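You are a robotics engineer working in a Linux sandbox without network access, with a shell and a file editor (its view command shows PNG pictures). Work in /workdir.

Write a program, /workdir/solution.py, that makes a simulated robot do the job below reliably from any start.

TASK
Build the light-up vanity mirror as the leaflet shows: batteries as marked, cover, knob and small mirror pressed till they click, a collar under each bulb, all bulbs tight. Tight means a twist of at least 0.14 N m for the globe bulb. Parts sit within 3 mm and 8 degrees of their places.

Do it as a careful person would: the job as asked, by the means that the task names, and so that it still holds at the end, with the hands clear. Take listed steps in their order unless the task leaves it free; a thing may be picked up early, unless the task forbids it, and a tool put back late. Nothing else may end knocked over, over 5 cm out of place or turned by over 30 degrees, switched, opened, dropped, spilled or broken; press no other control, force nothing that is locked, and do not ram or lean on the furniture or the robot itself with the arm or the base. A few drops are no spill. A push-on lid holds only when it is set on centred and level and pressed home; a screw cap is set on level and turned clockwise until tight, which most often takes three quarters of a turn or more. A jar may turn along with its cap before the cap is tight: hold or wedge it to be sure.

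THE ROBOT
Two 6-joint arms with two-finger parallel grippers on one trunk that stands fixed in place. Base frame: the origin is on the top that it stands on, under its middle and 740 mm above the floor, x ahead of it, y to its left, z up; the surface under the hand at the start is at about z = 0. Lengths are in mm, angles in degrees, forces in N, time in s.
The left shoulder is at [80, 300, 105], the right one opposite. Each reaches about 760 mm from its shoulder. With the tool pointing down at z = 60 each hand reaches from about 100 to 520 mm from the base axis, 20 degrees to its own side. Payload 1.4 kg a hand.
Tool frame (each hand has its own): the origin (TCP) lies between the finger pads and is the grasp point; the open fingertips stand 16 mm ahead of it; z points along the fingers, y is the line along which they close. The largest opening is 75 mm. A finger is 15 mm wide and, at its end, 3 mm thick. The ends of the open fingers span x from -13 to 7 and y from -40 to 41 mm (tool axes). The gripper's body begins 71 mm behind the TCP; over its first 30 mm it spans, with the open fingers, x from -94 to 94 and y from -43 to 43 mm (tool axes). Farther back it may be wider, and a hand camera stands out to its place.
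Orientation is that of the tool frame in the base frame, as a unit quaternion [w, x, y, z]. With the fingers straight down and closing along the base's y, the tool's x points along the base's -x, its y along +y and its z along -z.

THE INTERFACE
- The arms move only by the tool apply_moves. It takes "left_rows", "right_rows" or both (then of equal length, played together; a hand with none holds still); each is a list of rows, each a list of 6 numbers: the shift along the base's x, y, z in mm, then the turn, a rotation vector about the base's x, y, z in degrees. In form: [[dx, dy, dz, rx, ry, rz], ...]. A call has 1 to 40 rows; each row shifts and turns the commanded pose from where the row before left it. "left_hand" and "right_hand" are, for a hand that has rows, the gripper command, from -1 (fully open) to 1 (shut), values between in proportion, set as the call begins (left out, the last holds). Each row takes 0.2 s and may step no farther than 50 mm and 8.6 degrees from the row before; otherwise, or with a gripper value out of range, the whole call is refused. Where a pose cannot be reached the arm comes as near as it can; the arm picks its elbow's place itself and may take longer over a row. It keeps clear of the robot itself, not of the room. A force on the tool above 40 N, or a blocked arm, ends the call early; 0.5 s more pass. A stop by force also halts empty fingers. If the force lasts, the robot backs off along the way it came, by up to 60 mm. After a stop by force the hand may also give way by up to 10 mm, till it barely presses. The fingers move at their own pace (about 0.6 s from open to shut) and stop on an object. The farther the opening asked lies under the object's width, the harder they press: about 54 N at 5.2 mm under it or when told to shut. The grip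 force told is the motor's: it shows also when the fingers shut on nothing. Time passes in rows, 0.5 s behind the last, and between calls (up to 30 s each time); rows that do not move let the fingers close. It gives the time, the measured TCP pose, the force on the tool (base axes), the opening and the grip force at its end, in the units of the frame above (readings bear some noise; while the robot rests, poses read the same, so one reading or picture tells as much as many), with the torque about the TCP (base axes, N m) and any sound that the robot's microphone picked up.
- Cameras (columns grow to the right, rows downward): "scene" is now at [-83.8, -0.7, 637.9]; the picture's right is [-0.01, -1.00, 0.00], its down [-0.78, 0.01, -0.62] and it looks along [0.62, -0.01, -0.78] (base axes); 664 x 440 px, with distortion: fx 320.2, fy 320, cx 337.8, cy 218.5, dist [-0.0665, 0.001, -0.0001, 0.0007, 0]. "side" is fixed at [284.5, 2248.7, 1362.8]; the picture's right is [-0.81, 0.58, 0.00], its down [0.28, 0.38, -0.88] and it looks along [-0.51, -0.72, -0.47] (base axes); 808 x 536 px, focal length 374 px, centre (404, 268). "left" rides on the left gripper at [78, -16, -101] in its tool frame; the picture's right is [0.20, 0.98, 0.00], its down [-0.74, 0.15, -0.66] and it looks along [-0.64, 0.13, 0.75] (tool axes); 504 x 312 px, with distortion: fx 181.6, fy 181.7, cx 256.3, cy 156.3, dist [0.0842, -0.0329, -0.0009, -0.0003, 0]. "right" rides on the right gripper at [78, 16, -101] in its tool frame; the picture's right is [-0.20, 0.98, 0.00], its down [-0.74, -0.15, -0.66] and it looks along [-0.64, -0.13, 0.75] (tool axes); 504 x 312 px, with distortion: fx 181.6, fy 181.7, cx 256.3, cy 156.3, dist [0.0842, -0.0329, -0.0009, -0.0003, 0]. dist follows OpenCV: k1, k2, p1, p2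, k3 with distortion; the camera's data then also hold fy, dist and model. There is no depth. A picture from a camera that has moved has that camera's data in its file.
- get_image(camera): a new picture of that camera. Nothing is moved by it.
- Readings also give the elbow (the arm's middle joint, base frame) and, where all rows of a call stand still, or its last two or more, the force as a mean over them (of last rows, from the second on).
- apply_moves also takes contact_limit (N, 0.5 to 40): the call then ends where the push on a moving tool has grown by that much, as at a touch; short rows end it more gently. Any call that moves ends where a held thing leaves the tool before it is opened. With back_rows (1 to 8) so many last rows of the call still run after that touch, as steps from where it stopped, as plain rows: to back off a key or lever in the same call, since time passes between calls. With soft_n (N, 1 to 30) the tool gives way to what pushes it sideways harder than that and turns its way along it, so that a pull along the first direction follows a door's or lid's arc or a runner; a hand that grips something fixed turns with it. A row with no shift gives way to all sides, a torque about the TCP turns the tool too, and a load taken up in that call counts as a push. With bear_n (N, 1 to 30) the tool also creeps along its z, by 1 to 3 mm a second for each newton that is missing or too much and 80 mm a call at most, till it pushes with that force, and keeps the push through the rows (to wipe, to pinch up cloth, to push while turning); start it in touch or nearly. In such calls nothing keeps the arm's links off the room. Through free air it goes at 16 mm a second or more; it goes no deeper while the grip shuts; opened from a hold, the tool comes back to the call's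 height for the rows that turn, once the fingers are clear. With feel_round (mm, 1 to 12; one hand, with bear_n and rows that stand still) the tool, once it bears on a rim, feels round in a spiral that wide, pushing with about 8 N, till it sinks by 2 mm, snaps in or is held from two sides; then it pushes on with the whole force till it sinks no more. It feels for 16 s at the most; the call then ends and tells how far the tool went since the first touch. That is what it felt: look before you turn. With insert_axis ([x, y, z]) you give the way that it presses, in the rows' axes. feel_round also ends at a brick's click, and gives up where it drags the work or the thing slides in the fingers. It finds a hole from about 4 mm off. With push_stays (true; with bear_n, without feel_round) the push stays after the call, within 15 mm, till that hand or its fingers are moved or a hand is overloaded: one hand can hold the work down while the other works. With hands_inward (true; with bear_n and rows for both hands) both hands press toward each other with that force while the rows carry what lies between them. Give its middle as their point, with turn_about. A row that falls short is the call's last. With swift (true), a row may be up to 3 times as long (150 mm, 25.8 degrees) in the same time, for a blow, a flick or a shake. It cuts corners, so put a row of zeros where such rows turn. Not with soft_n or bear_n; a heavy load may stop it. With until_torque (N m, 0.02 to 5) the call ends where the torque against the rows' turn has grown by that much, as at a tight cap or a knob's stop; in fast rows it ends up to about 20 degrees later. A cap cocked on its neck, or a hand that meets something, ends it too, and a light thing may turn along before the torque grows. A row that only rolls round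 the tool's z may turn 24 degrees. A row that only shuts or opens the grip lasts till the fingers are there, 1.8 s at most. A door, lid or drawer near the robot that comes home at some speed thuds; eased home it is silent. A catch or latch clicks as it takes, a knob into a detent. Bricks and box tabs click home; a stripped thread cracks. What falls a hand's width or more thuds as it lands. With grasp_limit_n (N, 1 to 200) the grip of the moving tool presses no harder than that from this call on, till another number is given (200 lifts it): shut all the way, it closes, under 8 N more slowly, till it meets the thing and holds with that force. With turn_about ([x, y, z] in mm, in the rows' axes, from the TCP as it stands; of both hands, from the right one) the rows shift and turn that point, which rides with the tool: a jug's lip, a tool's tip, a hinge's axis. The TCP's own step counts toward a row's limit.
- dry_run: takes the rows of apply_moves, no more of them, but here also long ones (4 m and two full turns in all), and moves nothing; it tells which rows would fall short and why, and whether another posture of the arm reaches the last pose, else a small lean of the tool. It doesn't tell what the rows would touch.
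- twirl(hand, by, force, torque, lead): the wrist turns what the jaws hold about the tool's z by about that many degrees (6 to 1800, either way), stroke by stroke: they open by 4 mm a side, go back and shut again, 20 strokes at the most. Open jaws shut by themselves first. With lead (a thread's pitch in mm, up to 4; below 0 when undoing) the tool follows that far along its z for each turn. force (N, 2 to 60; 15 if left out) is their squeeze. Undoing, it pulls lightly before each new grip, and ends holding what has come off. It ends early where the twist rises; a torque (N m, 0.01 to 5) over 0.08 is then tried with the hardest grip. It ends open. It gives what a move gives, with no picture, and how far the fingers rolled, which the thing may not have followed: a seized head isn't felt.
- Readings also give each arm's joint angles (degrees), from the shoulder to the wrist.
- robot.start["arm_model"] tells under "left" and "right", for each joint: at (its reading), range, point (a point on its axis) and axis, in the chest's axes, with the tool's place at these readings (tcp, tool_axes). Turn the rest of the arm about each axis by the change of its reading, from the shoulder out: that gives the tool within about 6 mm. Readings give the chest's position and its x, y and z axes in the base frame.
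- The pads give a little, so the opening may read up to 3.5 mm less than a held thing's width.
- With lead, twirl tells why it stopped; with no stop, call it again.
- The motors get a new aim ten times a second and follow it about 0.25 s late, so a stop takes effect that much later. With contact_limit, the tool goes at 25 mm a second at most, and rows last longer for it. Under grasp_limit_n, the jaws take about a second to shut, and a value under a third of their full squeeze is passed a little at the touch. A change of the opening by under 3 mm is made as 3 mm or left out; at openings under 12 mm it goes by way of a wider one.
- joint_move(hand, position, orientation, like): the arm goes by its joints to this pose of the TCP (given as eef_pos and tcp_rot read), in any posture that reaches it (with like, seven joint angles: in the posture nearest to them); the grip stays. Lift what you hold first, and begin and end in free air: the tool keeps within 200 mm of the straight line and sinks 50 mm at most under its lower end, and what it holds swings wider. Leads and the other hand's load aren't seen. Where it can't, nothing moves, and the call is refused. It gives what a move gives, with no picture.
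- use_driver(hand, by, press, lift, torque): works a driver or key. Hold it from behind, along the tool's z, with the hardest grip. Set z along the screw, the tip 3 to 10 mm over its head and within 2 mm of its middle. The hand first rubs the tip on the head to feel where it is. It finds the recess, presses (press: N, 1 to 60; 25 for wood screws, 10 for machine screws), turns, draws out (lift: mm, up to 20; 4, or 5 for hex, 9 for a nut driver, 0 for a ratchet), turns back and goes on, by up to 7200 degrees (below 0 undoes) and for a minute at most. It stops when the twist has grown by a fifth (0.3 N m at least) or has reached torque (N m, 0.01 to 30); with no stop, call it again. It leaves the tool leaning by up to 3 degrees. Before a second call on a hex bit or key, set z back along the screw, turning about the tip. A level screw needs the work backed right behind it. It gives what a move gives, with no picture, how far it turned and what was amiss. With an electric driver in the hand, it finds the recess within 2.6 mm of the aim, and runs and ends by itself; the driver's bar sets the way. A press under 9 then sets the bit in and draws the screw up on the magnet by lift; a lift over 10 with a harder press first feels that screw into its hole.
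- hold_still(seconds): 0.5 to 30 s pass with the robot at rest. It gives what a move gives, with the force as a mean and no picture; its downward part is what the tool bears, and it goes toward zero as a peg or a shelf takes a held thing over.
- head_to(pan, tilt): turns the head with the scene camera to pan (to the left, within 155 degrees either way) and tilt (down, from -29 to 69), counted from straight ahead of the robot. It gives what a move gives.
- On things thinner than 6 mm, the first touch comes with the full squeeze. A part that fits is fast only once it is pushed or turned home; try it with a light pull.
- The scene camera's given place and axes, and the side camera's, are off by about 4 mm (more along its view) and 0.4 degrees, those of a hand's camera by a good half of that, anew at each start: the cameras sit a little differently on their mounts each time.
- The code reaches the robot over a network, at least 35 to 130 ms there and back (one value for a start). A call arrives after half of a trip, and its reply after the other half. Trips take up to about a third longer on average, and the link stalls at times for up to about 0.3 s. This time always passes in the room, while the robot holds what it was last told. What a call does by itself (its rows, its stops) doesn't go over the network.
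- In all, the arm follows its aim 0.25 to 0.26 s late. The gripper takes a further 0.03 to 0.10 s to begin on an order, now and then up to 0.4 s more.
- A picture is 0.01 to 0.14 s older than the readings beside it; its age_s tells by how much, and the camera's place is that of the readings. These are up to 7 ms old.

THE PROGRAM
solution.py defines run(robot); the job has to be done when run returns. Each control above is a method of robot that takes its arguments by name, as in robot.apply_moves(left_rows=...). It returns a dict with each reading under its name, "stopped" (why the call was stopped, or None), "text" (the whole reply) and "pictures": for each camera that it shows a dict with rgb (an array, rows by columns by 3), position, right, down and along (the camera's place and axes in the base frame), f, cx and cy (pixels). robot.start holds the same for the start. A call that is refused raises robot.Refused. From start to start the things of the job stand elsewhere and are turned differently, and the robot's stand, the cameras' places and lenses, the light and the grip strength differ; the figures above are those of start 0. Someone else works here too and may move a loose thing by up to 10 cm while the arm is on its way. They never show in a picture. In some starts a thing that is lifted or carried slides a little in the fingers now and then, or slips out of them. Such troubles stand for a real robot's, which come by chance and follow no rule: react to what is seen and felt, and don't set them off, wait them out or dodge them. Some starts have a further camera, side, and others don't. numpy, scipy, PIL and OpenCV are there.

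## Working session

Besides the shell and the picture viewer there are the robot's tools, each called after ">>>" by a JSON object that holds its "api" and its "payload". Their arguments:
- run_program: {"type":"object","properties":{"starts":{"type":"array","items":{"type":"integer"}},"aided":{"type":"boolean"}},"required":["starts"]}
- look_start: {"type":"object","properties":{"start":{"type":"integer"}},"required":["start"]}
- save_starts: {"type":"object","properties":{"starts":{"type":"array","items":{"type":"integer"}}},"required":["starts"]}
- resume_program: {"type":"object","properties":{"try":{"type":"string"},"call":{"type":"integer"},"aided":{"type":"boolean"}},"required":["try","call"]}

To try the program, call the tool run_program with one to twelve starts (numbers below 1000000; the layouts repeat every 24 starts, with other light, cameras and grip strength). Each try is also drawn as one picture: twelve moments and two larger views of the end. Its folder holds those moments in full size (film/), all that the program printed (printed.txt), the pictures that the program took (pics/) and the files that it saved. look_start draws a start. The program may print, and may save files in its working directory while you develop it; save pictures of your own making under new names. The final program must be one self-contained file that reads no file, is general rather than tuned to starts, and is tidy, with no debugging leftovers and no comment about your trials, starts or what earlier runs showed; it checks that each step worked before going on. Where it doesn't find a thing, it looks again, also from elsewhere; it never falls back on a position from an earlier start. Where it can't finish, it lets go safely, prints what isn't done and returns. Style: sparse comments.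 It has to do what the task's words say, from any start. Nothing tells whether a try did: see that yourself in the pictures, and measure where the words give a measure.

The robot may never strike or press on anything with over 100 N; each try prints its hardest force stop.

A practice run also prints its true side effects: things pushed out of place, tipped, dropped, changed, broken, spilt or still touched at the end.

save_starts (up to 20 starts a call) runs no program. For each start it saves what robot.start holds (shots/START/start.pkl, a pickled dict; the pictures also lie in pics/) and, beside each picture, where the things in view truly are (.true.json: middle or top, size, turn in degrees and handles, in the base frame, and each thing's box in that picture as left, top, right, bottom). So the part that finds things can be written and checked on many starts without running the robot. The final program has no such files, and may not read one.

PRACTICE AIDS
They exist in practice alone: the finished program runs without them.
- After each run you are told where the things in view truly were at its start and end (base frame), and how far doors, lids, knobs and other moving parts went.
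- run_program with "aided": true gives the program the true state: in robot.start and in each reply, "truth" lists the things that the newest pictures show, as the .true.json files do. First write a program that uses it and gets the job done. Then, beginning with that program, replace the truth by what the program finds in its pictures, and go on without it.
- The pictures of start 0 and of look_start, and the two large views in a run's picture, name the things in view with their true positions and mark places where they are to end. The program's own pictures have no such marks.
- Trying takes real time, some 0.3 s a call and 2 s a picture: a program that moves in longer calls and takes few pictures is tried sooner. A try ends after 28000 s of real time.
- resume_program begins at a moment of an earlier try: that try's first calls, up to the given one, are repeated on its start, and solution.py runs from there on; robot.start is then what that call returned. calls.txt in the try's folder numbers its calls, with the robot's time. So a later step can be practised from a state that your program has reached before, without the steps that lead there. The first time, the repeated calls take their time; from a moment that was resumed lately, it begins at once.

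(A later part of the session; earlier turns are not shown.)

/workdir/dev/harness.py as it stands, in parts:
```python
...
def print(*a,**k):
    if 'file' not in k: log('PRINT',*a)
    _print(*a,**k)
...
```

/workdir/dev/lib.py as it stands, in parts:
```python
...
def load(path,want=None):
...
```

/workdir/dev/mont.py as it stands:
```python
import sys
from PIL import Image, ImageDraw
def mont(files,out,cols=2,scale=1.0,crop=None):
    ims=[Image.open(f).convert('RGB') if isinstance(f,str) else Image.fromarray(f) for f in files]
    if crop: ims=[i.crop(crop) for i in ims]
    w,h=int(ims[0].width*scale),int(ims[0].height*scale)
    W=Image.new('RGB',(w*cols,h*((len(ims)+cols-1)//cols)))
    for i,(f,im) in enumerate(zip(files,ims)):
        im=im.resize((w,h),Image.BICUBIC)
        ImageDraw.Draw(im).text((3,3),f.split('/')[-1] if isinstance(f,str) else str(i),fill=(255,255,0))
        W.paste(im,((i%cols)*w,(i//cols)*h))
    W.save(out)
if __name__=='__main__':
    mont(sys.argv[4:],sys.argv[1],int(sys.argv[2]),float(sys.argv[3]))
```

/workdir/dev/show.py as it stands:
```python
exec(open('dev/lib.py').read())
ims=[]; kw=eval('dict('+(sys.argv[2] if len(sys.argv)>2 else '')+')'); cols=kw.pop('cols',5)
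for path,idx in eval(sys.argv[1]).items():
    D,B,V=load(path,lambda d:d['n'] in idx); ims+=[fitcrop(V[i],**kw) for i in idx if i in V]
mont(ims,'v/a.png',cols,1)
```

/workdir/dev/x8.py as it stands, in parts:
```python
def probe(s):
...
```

```bash
cd /workdir; sed -E 's/ \[\[.*//; s/ +/ /g' runs/027_start0/log.txt | grep -v '^ call' | cut -c1-200
```

```text
RESUME /workdir/runs/023_start0/479.state
== seat 12 bulb call 480 clock 857.9 frame [353.4 71.5 0.2]
PLAN bulb left cost 16 spread 60 tilts 15 15 [ 75.1 238.8 57.2 -0.2 0. ] -> [ 97. 138. 78.] 2s call 480
 spot 483 0.72 [ 75. 239.2 44. ] t0 true [75, 240, 44] y-90 t0
 spot 485 0.58 [ 75. 239.3 44.3] t0 true [75, 240, 44] y-90 t0
 shut 39.1 z 60.7 [ 0.8 -0.1 2.3]
 weigh 490 [-0.6 0.2 0.6 0.1 -1.6 -0.2] 0.71 38.9
 sight 492 [ 97.4 137.6 108.4] lean 1.7 true [97, 138, 108] y-165 t2 | 65/88 0.72
 sight 494 [ 97.7 138.2 94. ] lean 0.2 true [98, 138, 93] y-165 t3 | 63/84 0.70
 peck 3 [ 97. 138. 96.] -> [ 97.1 136.7 92.3 -75.3 0.8] [-2.9, 0.4, 0.7]
 peck 3 [ 98. 136. 93.5] -> [ 97.5 135.8 89.1 -74.9 0.9] [-2.4, 1.0, 1.2]
 go [ 96.8 135.3 88.7 -75.1 0.1] [4.0, -0.5, 4.6]
 peck 2 [ 98.5 136. 93.5] -> [ 97.4 135.6 88.7 -75.2 1.5] [-2.2, 1.2, 1.1]
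 go [ 96.7 136.7 88.5 -74.7 0.2] [3.1, -0.8, 4.4]
 peck 3 [ 98.5 136. 93.5] -> [ 97.9 135.9 89.2 -74.8 1.3] [-0.4, 0.4, 1.3]
 go [ 97.6 136.9 89. -75. 0.3] [3.5, -1.0, 4.0]
 peck 3 [ 98.5 137. 93.5] -> [ 97.6 137.6 88.7 -75.1 0.9] [-3.3, -0.3, 1.5]
 go [ 97. 136.9 88.5 -74.9 0.3] [6.9, 0.0, 6.5]
 peck 4 [ 98.5 135. 93.5] -> [ 97.9 135.6 91.8 -75.1 1.3] [-1.0, -0.4, 0.3]
 sight 522 [ 98. 136.3 92.8] lean 1.8 true [98, 136, 92] y-165 t1 | 72/86 0.73
 peck 4 [ 99. 135. 93.5] -> [ 98.8 133.9 92.1 -75. 0.8] [-4.3, 0.0, 0.2]
 peck 3 [ 99. 136.5 93.5] -> [ 97.4 134.6 88.9 -75.1 1.7] [-1.5, 0.9, -0.5]
 go [ 97.4 136.3 87.6 -74.7 0.6] [6.2, -0.3, 4.7]
 peck 4 [ 99. 136.5 93.5] -> [ 97.7 135.8 87.7 -75.1 1.7] [-2.9, 1.5, 0.4]
 go [ 97.4 136.1 87.5 -74.7 0.5] [6.4, -1.0, 5.6]
 peck 4 [ 99. 136.5 93.5] -> [ 98.6 134.1 92.4 -74.9 1.5] [-1.4, 0.9, 1.0]
 peck 4 [ 99. 136.5 93.5] -> [ 98.3 134.4 89.2 -75.1 1.9] [-1.3, 0.8, -0.9]
 go [ 98.1 135.3 87.7 -74.9 0.5] [8.1, -0.3, 5.4]
 peck 4 [ 99. 136.5 93.5] -> [ 99. 133.9 92.2 -75.3 1.2] [-1.6, 0.6, 2.5]
 sight 553 [ 96.5 136.4 95.1] lean 2.2 true [98, 136, 95] y-165 t0 | 61/91 0.64
 peck 4 [ 99. 136.5 93.5] -> [ 98.4 134.4 88.1 -74.8 1.8] [-2.1, 0.5, -0.4]
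 go [ 97.7 134.3 87.9 -74.8 0.4] [3.8, -1.0, 4.0]
 peck 4 [ 99. 136.5 93.5] -> [ 98.2 133.4 89.1 -75. 1.6] [-2.5, 1.1, 0.1]
 go [ 97.3 134.1 88.4 -74.9 0.5] [3.7, 0.1, 4.5]
 peck 4 [ 99. 136.5 93.5] -> [ 99.6 133.4 92.5 -75. 1. ] [-2.9, 0.8, 0.9]
 peck 4 [ 99. 136.5 93.5] -> [ 99.3 133.1 91.9 -74.9 1.3] [-1.2, -0.1, 1.2]
 peck 4 [ 99. 136.5 93.5] -> [ 98.5 134.2 89.1 -75. 1.4] [-3.6, 0.5, -0.5]
 go [ 97.8 134.3 88.1 -74.7 0.3] [2.7, -0.2, 3.5]
 peck 4 [ 99. 136.5 93.5] -> [ 99.2 132.6 92. -75. 1.2] [-1.9, 0.5, 2.2]
 sight 585 [ 98.4 135.6 93.6] lean 1.9 true [100, 135, 94] y-166 t3 | 70/94 0.69
 peck 4 [ 99. 136.5 93.5] -> [ 99.3 132.8 91.8 -75.2 1.2] [-2.7, 1.2, 0.7]
 peck 4 [ 99. 136.5 93.5] -> [ 99.6 131.8 92.7 -74.9 1.3] [-2.7, 1.6, 1.0]
 peck 4 [ 99. 136.5 93.5] -> [ 99.1 132.8 92.1 -74.9 1.2] [-4.2, 1.2, 0.2]
 peck 4 [ 99. 136.5 93.5] -> [100.1 132. 92.6 -74.8 0.9] [-0.6, 0.6, 1.6]
 peck 4 [ 99. 136.5 93.5] -> [ 98.9 132.7 91.2 -75.4 1.5] [0.7, 1.6, 1.9]
 peck 4 [ 99. 136.5 93.5] -> [ 98.8 133.8 88.3 -75.3 2. ] [-3.3, 0.3, -0.6]
 go [ 97.8 134.1 87.8 -74.3 0.6] [4.8, 0.2, 3.3]
 sight 613 [ 95.3 135.1 93.7] lean 1.6 true [97, 134, 94] y-166 t3 | 75/99 0.74
PRINT trying again: the bulb does not go in
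SCAN 112 call 625 bul82(71,240,57) bul70(133,260,28) bul30(105,99,64)
PLAN bulb left cost 17 spread 60 tilts 15 15 [ 71.4 240.4 56.7 0.2 0. ] -> [ 97. 138. 78.] 2s call 625
 spot 628 0.75 [ 71.8 240. 43.8] t0 true [75, 239, 44] y-90 t0
 spot 630 0.64 [ 72.3 240.7 44. ] t0 true [75, 239, 44] y-90 t0
 shut 39.3 z 58.8 [-0.4 -1.6 -0.1]
 weigh 635 [-0.8 0.6 -2.2 -1.7 -4.9 0.2] 0.75 38.8
 sight 637 [ 97. 137.8 103. ] lean 1.6 true [99, 136, 103] y-165 t4 | 69/91 0.74
 sight 639 [ 98.1 138.8 92. ] lean 0.4 true [101, 137, 90] y-165 t3 | 65/80 0.64
 peck 4 [ 97. 138. 96.] -> [ 97.2 135.8 89.5 -74.9 1.4] [-1.5, 0.3, 2.3]
 go [ 96.7 136.6 89.1 -74.7 0.3] [2.3, -0.1, 4.2]
 peck 3 [ 97. 138. 96.] -> [ 97.2 137.1 93. -75.1 0.5] [-2.5, 0.2, 0.3]
 peck 4 [ 97. 138.5 96. ] -> [ 98.2 137. 92.5 -75.2 1. ] [-2.4, 0.8, 0.3]
 peck 4 [ 97. 138.5 96. ] -> [ 97.3 137.2 89.1 -75.1 2. ] [-3.5, 1.7, 0.2]
 go [ 97.1 137.7 88.7 -74.6 0.5] [6.6, -0.2, 5.9]
 peck 4 [ 96.5 138.5 96. ] -> [ 97.6 136.7 88.9 -75.2 1.2] [-1.5, -0.9, 1.9]
 go [ 97.2 136.6 88.5 -74.7 0.3] [7.3, -1.1, 6.6]
 sight 664 [ 97.3 136.8 73. ] lean 2.4 true [101, 136, 73] y-165 t0 | 42/69 0.60
 sweep left 50 tilt 16.99999999999999
 stroke False rolled -50 tw 0.24 [0.03, -0.04, 0.03] [-3.6, 0.3, -1.7] 53.7 [ 2.4 1.4 11.8]
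clock: 1229.2 / left_eef_pos: [447.4, 206.2, 89.2] / left_tcp_rot: [0.112, 0.54, 0.83, -0.084] / left_ft_force: [0.7, -1.6, 1.2] / left_wrist_torque: [0.04, -0.15, -0.05] / left_opening: 38.9 / left_g
 stroke True rolled -15 tw 0.00 [0.04, -0.15, -0.05] [0.7, -1.6, 1.2] 38.9 [-0.4 2.3 13.5]
 turned 15 true [101, 136, 73] y180 t0
 stroke False rolled -50 tw 0.59 [-0.04, -0.2, 0.04] [-3.2, -0.7, 0.0] 39.1 [-3.3 3.3 8.3]
 turned 65 true [101, 136, 73] y130 t0
 stroke False rolled -50 tw 0.68 [-0.02, -0.13, 0.04] [-3.0, 0.8, -0.2] 39.1 [-3.4 2.8 9.5]
 turned 115 true [101, 136, 73] y81 t0
 stroke False rolled -50 tw 0.69 [0.01, 0.0, 0.04] [-3.2, 0.7, -0.9] 39.3 [-4.9 3.3 8.9]
 turned 164 true [101, 136, 72] y31 t0
 stroke False rolled -49 tw 0.68 [0.02, 0.0, 0.05] [-3.5, 1.1, 0.0] 39.1 [-4.4 2.4 8.3]
 turned 214 true [101, 136, 72] y-18 t0
 stroke False rolled -49 tw 0.70 [0.03, 0.06, 0.03] [-3.2, -0.7, 0.3] 38.9 [-4. 2.3 9. ]
 turned 263 true [101, 136, 71] y-67 t0
 stroke False rolled -50 tw 0.66 [-0.04, 0.03, 0.03] [-4.5, 0.1, -1.1] 38.9 [-3. 1.4 7.9]
 turned 313 true [101, 136, 71] y-117 t0
 stroke False rolled -50 tw 0.81 [0.0, 0.06, 0.04] [-3.2, 1.0, 0.0] 38.9 [-3.2 1.6 7.5]
 turned 362 true [101, 136, 71] y-167 t0
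 stroke False rolled -49 tw 0.63 [0.0, 0.03, 0.03] [-4.1, 0.8, 1.3] 38.9 [-3.1 1.3 7.6]
 turned 412 true [101, 136, 70] y144 t0
 stroke False rolled -50 tw 0.83 [-0.04, 0.04, 0.05] [-3.8, 0.1, -0.3] 38.9 [-2.9 1. 7.9]
 turned 461 true [101, 136, 70] y94 t0
 stroke False rolled -50 tw 0.45 [0.0, -0.01, 0.04] [-3.8, 0.5, 0.0] 38.9 [-3.3 1. 7.2]
 turned 511 true [101, 136, 70] y45 t0
 stroke False rolled -50 tw 0.65 [0.03, -0.28, 0.09] [-7.6, 0.4, -1.0] 38.9 [-4.4 1.7 6.9]
 turned 560 true [101, 136, 69] y-5 t0
 stroke False rolled -50 tw 0.97 [0.0, -0.01, 0.06] [-3.6, 1.5, -0.1] 38.9 [-2.6 0.8 7. ]
 turned 610 true [101, 136, 69] y-54 t0
 stroke False rolled -49 tw 0.94 [-0.02, 0.02, 0.04] [-3.5, 0.6, -0.8] 38.9 [-1.9 0.5 6.5]
 turned 659 true [101, 136, 68] y-104 t0
 stroke False rolled -50 tw 0.60 [0.06, 0.0, 0.06] [-3.1, 0.9, 0.0] 38.9 [-3.4 1.2 6.8]
 turned 709 true [101, 136, 68] y-154 t0
 stroke False rolled -50 tw 0.52 [-0.02, -0.11, 0.02] [-2.2, -0.2, 0.2] 38.9 [-3.6 1.2 5.8]
 turned 759 true [101, 136, 68] y157 t0
 stroke False rolled -50 tw 0.54 [0.01, 0.11, 0.07] [-3.3, 0.3, -0.1] 38.9 [-3.3 1. 5.6]
 turned 809 true [101, 136, 67] y107 t0
 stroke False rolled -50 tw 0.69 [0.05, 0.07, 0.08] [-1.6, 0.6, 0.4] 38.9 [-3.2 1.2 6.3]
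 turned 859 true [101, 136, 67] y57 t0
 stroke False rolled -49 tw 0.80 [0.03, 0.02, 0.05] [-3.5, 1.7, -0.8] 38.9 [-2.6 1.3 5.8]
 turned 908 true [101, 136, 66] y8 t0
 stroke False rolled -50 tw 0.88 [-0.02, -0.21, 0.06] [-4.4, 0.4, -0.6] 38.9 [-3.6 1.3 4.6]
 turned 958 true [101, 136, 66] y-42 t0
 stroke False rolled -50 tw 0.64 [0.06, -0.03, 0.04] [-3.4, -0.5, -0.6] 38.9 [-2.7 1.2 5. ]
 turned 1008 true [101, 136, 66] y-91 t0
 stroke False rolled -49 tw 0.70 [0.02, 0.06, 0.05] [-3.8, -0.4, 0.0] 38.9 [-2.8 0.7 5. ]
 turned 1057 true [101, 136, 65] y-141 t0
clock: 1446.1 / left_eef_pos: [446.4, 208.2, 80.2] / left_tcp_rot: [0.114, 0.537, 0.832, -0.086] / left_ft_force: [1.6, -0.6, 1.4] / left_wrist_torque: [-0.01, 0.05, -0.09] / left_opening: 38.9 / left
 stroke True rolled -15 tw 0.00 [-0.01, 0.05, -0.09] [1.6, -0.6, 1.4] 38.9 [-2.9 -0.2 4.5]
 turned 1072 true [101, 136, 65] y-155 t0
clock: 1452.8 / left_eef_pos: [445.5, 208.9, 78.4] / left_tcp_rot: [0.121, 0.454, 0.879, -0.078] / left_ft_force: [1.8, 0.1, 0.7] / left_wrist_torque: [-0.03, 0.04, -0.12] / left_opening: 38.9 / left_
 stroke True rolled -4 tw 0.00 [-0.03, 0.04, -0.12] [1.8, 0.1, 0.7] 38.9 [-3.6 -0.9 2.9]
 turned 1076 true [101, 136, 65] y-159 t0
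clock: 1458.5 / left_eef_pos: [445.9, 207.9, 78.1] / left_tcp_rot: [0.121, 0.443, 0.885, -0.073] / left_ft_force: [1.8, 0.5, 0.6] / left_wrist_torque: [-0.04, 0.09, -0.12] / left_opening: 39.1 / left_
 stroke True rolled -2 tw 0.00 [-0.04, 0.09, -0.12] [1.8, 0.5, 0.6] 39.1 [-2.5 -0.7 2.7]
 turned 1078 true [101, 136, 65] y-158 t0
 confirm 802 True 0.59 [ 0.1 0.3 -0.2] 1.4 true [101, 136, 65] y-158 t0
== seat 13 bulb call 802 clock 1463.0 frame [355.4 70.6 -0.6]
PLAN bulb right cost 14 spread 60 tilts 25 25 [ 76.4 -237.7 56.5 0.6 0. ] -> [ 97. -138. 78.] 2s call 802
 spot 806 0.72 [ 76.8 -238.9 44.1] t0 true [75, -240, 44] y-90 t0
 spot 808 0.51 [ 77.3 -239.2 43.6] t0 true [75, -240, 44] y-90 t0
 shut 39.3 z 59.0 [1.3 1.4 0.6]
 weigh 813 [ 0.2 0.6 -1.4 1.1 -4.3 -0.4] 0.63 38.8
 sight 815 [ 99.3 -139.9 104.6] lean 6.2 true [99, -143, 105] y-31 t4 | 61/81 0.57
 sight 817 [ 99.1 -137.6 89.8] lean 3.1 true [98, -141, 90] y-31 t2 | 49/74 0.56
 peck 4 [ 97. -138. 96.] -> [ 98.7 -138.6 91.8 60. 0.4] [-2.1, 0.0, 1.6]
 go [ 98. -137.7 85.9 60.1 0.3] [4.0, 2.8, 4.7]
 sight 823 [ 97.6 -137.5 73.6] lean 1.3 true [97, -140, 73] y-30 t0 | 32/60 0.56
 sweep right 140 tilt 24.99999999999999
 stroke False rolled -140 tw -0.20 [0.03, -0.02, 0.01] [-1.0, -0.8, -0.5] 53.7 [ 0.6 0.4 10.2]
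 stroke False rolled -139 tw 0.20 [0.05, 0.02, 0.02] [-4.3, -2.0, -0.8] 38.9 [0.8 4.6 9.4]
 turned 139 true [97, -140, 72] y-170 t0
 stroke False rolled -139 tw 1.11 [0.02, -0.01, 0.07] [-3.2, -2.7, -0.3] 38.9 [0.4 3.2 8.7]
 turned 279 true [97, -140, 71] y51 t0
 stroke False rolled -139 tw 0.82 [0.24, -0.16, 0.01] [-4.8, -2.8, -0.7] 38.9 [0.7 4.2 6.9]
 turned 418 true [97, -140, 70] y-88 t0
 stroke False rolled -139 tw 0.43 [0.2, -0.1, 0.02] [-3.8, -2.9, -0.2] 38.9 [0.8 3.3 6.9]
 turned 557 true [97, -140, 69] y133 t0
 stroke False rolled -139 tw 0.17 [0.09, -0.01, 0.07] [-2.2, -1.6, -0.3] 39.1 [0.4 4.1 5.1]
 turned 696 true [97, -140, 68] y-6 t0
 stroke False rolled -140 tw 0.44 [0.16, -0.1, 0.08] [-4.3, -3.7, -0.8] 39.1 [1.2 5.2 4.1]
 turned 836 true [97, -140, 67] y-145 t0
 stroke False rolled -139 tw 0.63 [0.01, 0.1, 0.03] [-3.8, -2.2, 0.0] 38.9 [1.1 5.1 1.7]
 turned 975 true [97, -140, 66] y76 t0
 stroke False rolled -138 tw 0.06 [0.08, -0.03, 0.21] [-2.1, -1.4, -0.5] 38.9 [0.7 2.4 1.9]
 turned 1113 true [97, -140, 65] y-30 t0
 stroke False rolled -138 tw 0.40 [0.03, 0.02, 0.25] [-3.7, -3.3, 0.7] 38.9 [0.3 2. 5.1]
 turned 1251 true [97, -140, 65] y-30 t0
 stroke False rolled -138 tw 0.21 [0.1, 0.02, 0.19] [-1.0, -2.0, -0.1] 38.9 [0.3 1. 4.1]
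 turned 1389 true [97, -140, 65] y-30 t0
clock: 1677.8 / left_eef_pos: [270.4, 402.8, 267.4] / left_tcp_rot: [0.321, -0.207, 0.921, 0.078] / left_ft_force: [0.4, 0.4, 0.5] / left_wrist_torque: [-0.02, 0.01, 0.01] / left_opening: 52.0 / left_
 stroke True rolled -3 tw 0.00 [-0.03, 0.2, -0.18] [-1.8, -1.4, -0.9] 39.1 [-3. -1.6 2. ]
 turned 1392 true [97, -140, 65] y-30 t0
clock: 1683.8 / left_eef_pos: [270.4, 402.8, 267.4] / left_tcp_rot: [0.321, -0.207, 0.921, 0.078] / left_ft_force: [0.2, -0.3, -0.6] / left_wrist_torque: [0.0, 0.0, 0.0] / left_opening: 52.0 / left_gr
 stroke True rolled -2 tw 0.00 [0.01, 0.02, -0.08] [-2.3, -1.3, -0.2] 38.9 [-2.6 -1.6 2.1]
 turned 1395 true [97, -140, 65] y-30 t0
clock: 1689.8 / left_eef_pos: [270.4, 402.8, 267.4] / left_tcp_rot: [0.321, -0.207, 0.921, 0.078] / left_ft_force: [-0.4, 0.2, -0.7] / left_wrist_torque: [0.02, -0.03, 0.0] / left_opening: 52.0 / left
 stroke True rolled -2 tw 0.00 [0.01, 0.11, -0.16] [-3.8, -1.8, -1.1] 38.9 [-2.8 -1.4 2.7]
 turned 1397 true [97, -140, 65] y-29 t0
 confirm 900 True 0.57 [-0. 1.9 -0. ] 4.0 true [97, -140, 65] y-29 t0
== seat 14 bulb call 900 clock 1694.4 frame [355.5 69.8 -0.6]
PLAN bulb left cost 28 spread 60 tilts 25 45 [-186.3 118.9 20.8 -120.4 69.2] -> [ 26. 138. 78.] 2s call 900
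 spot 904 0.71 [-176.2 126.2 16.3] t73 true [-173, 127, 16] y-32 t74
 spot 906 0.73 [-176.3 126.3 16.5] t73 true [-173, 127, 16] y-32 t74
PRINT trying again: no hold on the bulb
SCAN 108 call 930 bul70(-186,118,21)
PLAN bulb left cost 41 spread 50 tilts 27 50 [129.9 262.5 28.2 79.3 73.3] -> [ 26. 138. 78.] 74s call 930
 spot 933 0.76 [128.1 249.6 24.1] t65 true [133, 247, 25] y-104 t74
 spot 935 0.69 [128.7 248.1 25. ] t73 true [133, 247, 25] y-104 t74
PRINT trying again: no hold on the bulb
SCAN 105 call 959 bul78(138,259,29)
PLAN bulb left cost 30 spread 60 tilts 21 50 [-186.7 118.4 21.1 -142.9 71.5] -> [ 26. 138. 78.] 2s call 959
 spot 963 0.70 [-176. 126.4 16.8] t73 true [-173, 127, 16] y-32 t74
 spot 965 0.75 [-176.1 126.3 17.1] t73 true [-173, 127, 16] y-32 t74
PRINT trying again: no hold on the bulb
Traceback (most recent call last):
 File "solution.py", line 1945, in run
 try: _run(Spy(robot))
 ~~~~^^^^^^^^^^^^
 File "solution.py", line 1824, in run
 job.fill(seat)
 ~~~~~~~~^^^^^^
 File "solution.py", line 1926, in fill
 super().fill(seat)
 ~~~~~~~~~~~~^^^^^^
 File "solution.py", line 1796, in fill
 self.recover()
 ~~~~~~~~~~~~^^
 File "solution.py", line 1913, in recover
 if TROUBLES>MAXT: raise RuntimeError('too many troubles')
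 ^^^^^^^^^^^^^^^^^^^^^^^^^^^^^^^^^^^^^^^
RuntimeError: too many troubles

END call 979 clock 1872.7 real 1527 cpu 100 {'apply_moves': array([ 412. , 1306.5]), 'get_image': array([81. , 40.1]), 'joint_move': array([7., 4.])}
```

```bash
cd /workdir; grep '^   call 9' runs/027_start0/log.txt | cut -c1-330 | sed -n '1p;2p;9p;12p'; grep -c '^   call 9[345]' runs/027_start0/log.txt; cat > dev/c6.py <<'E'
exec(open('dev/lib.py').read())
import re
P=pickle.load(open('runs/027_start0/probe.pkl','rb'))
c=collections.Counter(re.sub(r'[-\d.]+','N',t)[:170] for a,t in P)
for k,v in c.most_common(6): print(v,k.replace('\n',' / '))
print([t for a,t in P if 'body' in t][3])
E
python dev/c6.py; python dev/show.py "{'27/0':[906,935]}" "full=True,scale=1.3,cols=2"
```

```text
   call 907 apply_moves {'left hand out of reach, approached as far as the arm can': "row 2 (row 2: the arm would meet the robot's body; short by 5.0 mm and 0.0 degrees)"}
   call 922 apply_moves {'left hand out of reach, approached as far as the arm can': 'row 5 (row 5: joint 4 at its end (1 is at the shoulder); short by 5.0 mm and 0.0 degrees)'}
0
590 every row is in reach
49 left hand would fall short: row N (row N: the arm would meet the robot's body; short by N mm and N degrees; no clear posture reaches the last pose from here; it does with
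24 left hand would fall short: row N (row N: the arm would meet the robot's body; short by N mm and N degrees; no clear posture reaches the last pose from here)
14 left hand would fall short: row N, N (row N: the arm would meet the robot's body; short by N mm and N degrees; no clear posture reaches the last pose from here; it does w
12 left hand would fall short: row N, N (row N: the arm would meet the robot's body; short by N mm and N degrees; no clear posture reaches the last pose from here)
5 left hand would fall short: row N, N (row N: the arm would meet the robot's body; short by N mm and N degrees; another posture of the arm reaches the last pose)
left hand would fall short: row 7, 8 (row 7: the arm would meet the robot's body; short by 14.0 mm and 9.0 degrees; no clear posture reaches the last pose from here; it does with the tool turned by [7.0, 12.0, 5.0] degrees about the base axes)
```

View /workdir/v/a.png

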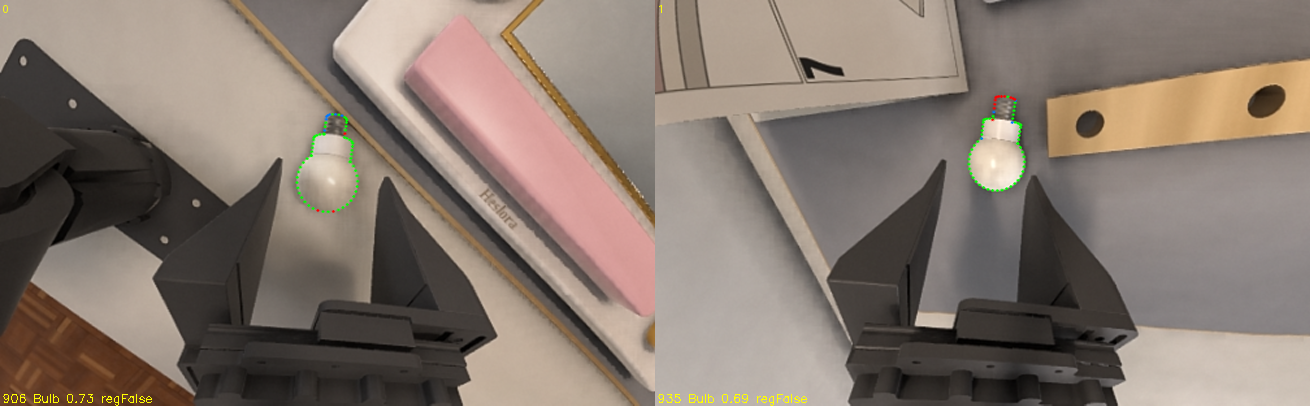

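```bash
cd /workdir; wc -l src/*.py; cat src/a_geom.py src/b_arm.py
```

```text
  140 src/a_geom.py
  149 src/b_arm.py
  137 src/c_room.py
  200 src/d_sight.py
  154 src/e_parts.py
  126 src/e_pfind.py
  293 src/f_bench.py
   84 src/f_find.py
  125 src/g_plan.py
  273 src/h_hands.py
  148 src/i_job.py
 1829 total
import collections
import contextlib
import copy
import itertools

import cv2
import numpy as np
from scipy.spatial.transform import Rotation

X, Y, Z = np.eye(3)
norm = np.linalg.norm


# ---------------------------------------------------------------- geometry

def unit(v):
    return v / np.maximum(norm(v, axis=-1, keepdims=True), 1e-9)


def pose(p=(0, 0, 0), R=np.eye(3)):
    p, R = np.asarray(p, float), np.asarray(R, float)
    T = np.zeros(np.broadcast_shapes(p.shape[:-1], R.shape[:-2]) + (4, 4))
    T[..., :3, :3], T[..., :3, 3], T[..., 3, 3] = R, p, 1
    return T


def turn(axis, degrees):
    v = np.radians(np.asarray(degrees, float))[..., None] * np.asarray(axis, float)
    R = Rotation.from_rotvec(v.reshape(-1, 3)).as_matrix()
    return pose(R=R.reshape(v.shape[:-1] + (3, 3)))


def inv(T):
    R = np.swapaxes(T[..., :3, :3], -1, -2)
    return pose(-np.einsum('...ij,...j->...i', R, T[..., :3, 3]), R)


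def apply(T, points):
    return np.asarray(points, float) @ np.swapaxes(T[..., :3, :3], -1, -2) + T[..., None, :3, 3]


def gap(A, B):
    """Shift and turn (base axes) that take pose B to pose A."""
    spin = Rotation.from_matrix(A[:3, :3] @ B[:3, :3].T).as_rotvec(degrees=True)
    return np.r_[A[:3, 3] - B[:3, 3], spin]


def moved(T, step):
    return pose(T[:3, 3] + step[..., :3], turn(step[..., 3:], 1)[..., :3, :3] @ T[:3, :3])


def raised(T, height):
    return pose(np.multiply.outer(height, Z)) @ T


def angle(a, b):
    return np.degrees(np.arccos(np.clip((unit(a) * unit(b)).sum(-1), -1, 1)))


def heading(v):
    return np.degrees(np.arctan2(v[..., 1], v[..., 0]))


def wrap(degrees):
    return (degrees + 180) % 360 - 180


def circle(count):
    a = np.arange(count) * 2 * np.pi / count
    return np.c_[np.cos(a), np.sin(a), 0 * a]


def along(p, axis):
    """A pose at p whose z is the given axis."""
    z = unit(np.asarray(axis, float))
    y = unit(np.cross(z, X if abs(z[2]) > .9 else Z))
    return pose(p, np.c_[np.cross(y, z), y, z])


# -------------------------------------------------------------- kinematics

CHAIN = [((0, 0, 0), Z), ((20, 0, 105), Y), ((0, 0, 264), Y), ((245, 0, 60), Y),
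         ((74, 0, 0), Z), ((0, 0, 0), X)]
AXES = np.array([axis for _, axis in CHAIN])
FLANGE = pose((166.3, 0, -44), [[0, 0, 1], [0, 1, 0], [-1, 0, 0]])
LOW = np.array([-145, -88, -70, -88, -88, -118.])
HIGH = np.array([145, 118, 85, 88, 88, 118.])
MASSES = [(1, 1.47, (0, 0, 132)), (2, .98, (122, 0, 30)), (3, .47, (37, 0, 0)),
          (4, .4, (40, 0, 0)), (5, .75, (71, 0, -4))]


def links(a):
    """Frames of the six joints and of the tool, in the arm's own base."""
    a = np.asarray(a, float)
    T, frames = np.eye(4), []
    for i, (offset, axis) in enumerate(CHAIN):
        T = T @ pose(offset) @ turn(axis, a[..., i])
        frames.append(T)
    return np.stack(frames + [T @ FLANGE], -3)


def forward(a):
    return links(a)[..., 6, :, :]


def inverse(T):
    """Joint angles for tool poses; NaN where the arm is too short."""
    T = T @ inv(FLANGE)
    w = T[..., :3, 3]
    a1 = heading(w)
    M = (turn(Z, -a1) @ T)[..., :3, :3]
    pitch = np.arctan2(-M[..., 2, 0], M[..., 0, 0]) % (2 * np.pi)
    pitch = np.where(pitch > 1.25 * np.pi, pitch - 2 * np.pi, pitch)
    a5 = np.arcsin(np.clip(M[..., 1, 0], -1, 1))
    a6 = np.arctan2(-M[..., 1, 2], M[..., 1, 1])
    r = np.hypot(w[..., 0], w[..., 1]) - 20 - 74 * np.cos(pitch)
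    h = w[..., 2] - 105 + 74 * np.sin(pitch)
    upper, fore = 264, np.hypot(245, 60)
    c = (r * r + h * h - upper ** 2 - fore ** 2) / (2 * upper * fore)
    bend = np.arccos(np.where(abs(c) <= 1, c, np.nan))
    a2 = np.arctan2(r, h) - np.arctan2(fore * np.sin(bend), upper + fore * np.cos(bend))
    a3 = bend - np.arctan2(245, 60)
    return np.stack([a1, *np.degrees([a2, a3, pitch - a2 - a3, a5, a6])], -1)


def jacobian(a):
    """Tool shift (mm) and turn (degrees) for a degree of each joint."""
    F = links(a)
    axes = np.einsum('kij,kj->ki', F[:6, :3, :3], AXES)
    return np.vstack([np.radians(np.cross(axes, F[6, :3, 3] - F[:6, :3, 3])).T, axes.T])


def weight_torque(a):
    F = links(a)
    axes = np.einsum('kij,kj->ki', F[:6, :3, :3], AXES)
    torque = np.zeros(6)
    for link, mass, centre in MASSES:
        lever = apply(F[link], [centre]) - F[:link + 1, :3, 3]
        torque[:link + 1] += mass * 9.81e-3 * (np.cross(lever, -Z) * axes[:link + 1]).sum(1)
    return torque


# -------------------------------------------------------------------- arms

STIFFNESS = np.radians([80, 80, 80, 10, 10, 10])
FRICTION = np.array([.26, .22, .22, .5, .4, .4])
HOME = np.array([0, -25, 5, 70, 0, 0.])
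# Joint offsets, compliance, backlash, base shift, base tilt, camera shift, camera turn.
ERROR_MEAN = np.r_[[0] * 6, [.05] * 3, [.23] * 3, [.14] * 6, 0, 0, 0, 0, -.7, [0] * 6]
ERROR_SD = np.r_[[1.5] * 6, [.022] * 3, [.05] * 3, [.045] * 6, 8, 3, 2, .25, .45, [2] * 3, [.18] * 3]


class Trouble(Exception):
    pass


class Arm:
    """One arm. Angles and poses are true ones, corrected by the estimated errors."""

    def __init__(self, robot, name, errors):
        self.robot, self.name, self.errors = robot, name, errors
        side = 1 if name == 'right' else -1
        self.signs = np.array([side, 1, 1, 1, -side, side])
        model, chest = robot.start['arm_model'][name], robot.start['chest position']
        self.foot = pose(np.add(model['point'][0], chest) * [1, 1, 0])
        shot = robot.start['pictures'][name]
        eye = pose(shot['position'], Rotation.from_matrix(
            np.c_[shot['right'], shot['down'], shot['along']]).as_matrix())
        self.lens = [shot[k] for k in ('f', 'fy', 'cx', 'cy', 'dist')]
        self.size, self.white = shot['rgb'].shape[:2], np.full(3, 200, np.float32)
        self.home = HOME - [25 * side, 0, 0, 0, 0, 0]
        self.held, self.fix, self.clicked, self.adrift = None, np.eye(4), False, False
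        self.drag = np.c_[FRICTION, np.zeros(6)]
        self.drag_doubt = np.tile(np.diag([.12, .25]) ** 2, (6, 1, 1))
        self.take(robot.start)
        self.command = self.read.copy()
        self.given_mount = inv(self.foot @ forward(self.read)) @ eye

    def take(self, reply):
        self.reply = reply
        get = lambda key: np.array(reply[f'{self.name}_{key}'], float)
        a = (get('joint angles')[[0, 1, 3, 4, 5, 6]] - [0, 0, 90, 0, 90, 0]) * self.signs
        T = pose(get('eef_pos'), Rotation.from_quat(np.roll(get('tcp_rot'), -1)).as_matrix())
        J = jacobian(a)
        self.read = a + np.linalg.solve(J.T @ J + np.eye(6), J.T @ gap(T, self.foot @ forward(a)))
        self.opening = float(get('opening'))
        self.clicked |= any(word in str(reply.get('heard')) for word in ('snap', 'click'))

    def twist(self, torque, errors):
        slack = np.tanh(torque / [.33, .33, .33, .11, .11, .11])
        return errors[:6] + errors[6:12] * torque + errors[12:18] * slack

    def base(self, errors=None):
        errors = self.errors if errors is None else errors
        return moved(self.foot, np.r_[errors[18:23], 0])

    def mount(self, errors=None):
        errors = self.errors if errors is None else errors
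        return moved(self.given_mount, errors[23:29])

    def state(self):
        """Read angles and the torque that the joints carry."""
        return self.read, weight_torque(self.read + self.errors[:6]) - self.effort()

    def effort(self):
        """The motors' torque beyond the weight. A stretched elbow strays from its command unloaded."""
        lead = self.command - self.read - self.drag[:, 1]
        stray = (lead[2] - np.clip(lead[2], -.5, .5)) * (self.read[2] < -30)
        return STIFFNESS * (lead - stray * np.array([0, -.49, 1, -.51, 0, 0]))

    def angles(self):
        read, torque = self.state()
        return read + self.twist(torque, self.errors)

    def tool(self, a=None):
        return self.base() @ forward(self.angles() if a is None else a)

    def camera(self, state, errors):
        a = state[0] + self.twist(state[1], errors)
        return self.base(errors) @ forward(a) @ self.mount(errors)

    def solve(self, T):
        return inverse(inv(self.base()) @ T)

    def margin(self, a):
        read = a - self.errors[:6]
        return np.nan_to_num(np.minimum(read - LOW, HIGH - read).min(-1), nan=-99)

    def aim(self, a, lead=0, push=None):
        """The command that holds the joints at a against friction and an outer force."""
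        effort = STIFFNESS * lead
        if push is not None:
            effort = effort + np.degrees(jacobian(a)[:3].T @ push) / 1000
        command = a - self.twist(weight_torque(a) - effort, self.errors) + effort / STIFFNESS + self.drag[:, 1]
        return np.clip(command, LOW + .3, HIGH - .3)

    def send(self, commands, **options):
        rows = []
        for command in commands:
            row = gap(forward(command), forward(self.command))
            parts = int(max(norm(row[:3]) / 49.5, norm(row[3:]) / 8.5)) + 1
            rows += [(row / parts).tolist()] * parts
            self.command = command
        for i in range(0, len(rows), 40):
            self.take(self.robot.apply_moves(**{f'{self.name}_rows': rows[i:i + 40]}, **options))
            if self.reply['stopped']:
                self.command, self.adrift = self.read.copy(), True
                raise Trouble(f'the {self.name} arm was stopped: {self.reply["stopped"]}')

    def friction(self, a):
        return self.drag[:, 0] + .05 * abs(weight_torque(a))

    def learn(self, motion):
        """Update each moving joint's friction and sag from how far it trails in free air."""
        surprise = self.effort() / STIFFNESS - np.sign(motion[-1]) * self.friction(self.read)
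        steady = (abs(motion[-1]) > .06) & (abs(motion[-3:].sum(0)) > .7)
        for j in np.flatnonzero(steady & (abs(surprise) < .9) & (self.read[2] > -35)):
            h, P = np.array([np.sign(motion[-1, j]), 1]), self.drag_doubt[j] + np.diag([.01, .03]) ** 2
            gain = P @ h / (h @ P @ h + .14 ** 2)
            self.drag[j] += gain * surprise[j]
            self.drag_doubt[j] = P - np.outer(gain, h @ P)

    def glide(self, route, step=32, spin=7, push=None, rest=0, **options):
        """Pass through joint angles, slowing at the end and leading the friction."""
        route = np.vstack([self.angles(), route])
        T = forward(route)
        sizes = [max(norm(g[:3]) / step, norm(g[3:]) / spin, abs(d).max() / spin)
                 for g, d in zip(map(gap, T[1:], T), np.diff(route, axis=0))]
        marks = np.r_[0, np.cumsum(np.maximum(sizes, 1e-6))]
        total = marks[-1]
        count = int(np.ceil(total + (2 if total > 2 else 0)))
        while True:
            speed = np.minimum(np.minimum(np.arange(count) + .8, np.arange(count, 0, -1) - .5), 2.2)
            at = np.cumsum(speed) / speed.sum() * total
            path = np.array([np.interp(at, marks, column) for column in route.T]).T
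            motion = np.diff(np.vstack([route[0], path]), axis=0)
            leads = self.friction(path[-1]) * np.clip(motion / .03, -1, 1)
            commands = [self.aim(a, lead, push) for a, lead in zip(path, leads)]
            T = forward([self.command] + commands)
            if all(norm(g[:3]) < 49 and norm(g[3:]) < 8.5 for g in map(gap, T[1:], T)):
                self.send(commands + commands[-1:] * rest, **options)
                return motion
            count += 1 + count // 8

    def straight(self, T, start=None):
        start = self.tool() if start is None else start
        g = gap(T, start)
        count = int(max(norm(g[:3]) / 12, norm(g[3:]) / 5)) + 1
        return self.solve(np.array([moved(start, g * k / count) for k in range(1, count + 1)]))
```

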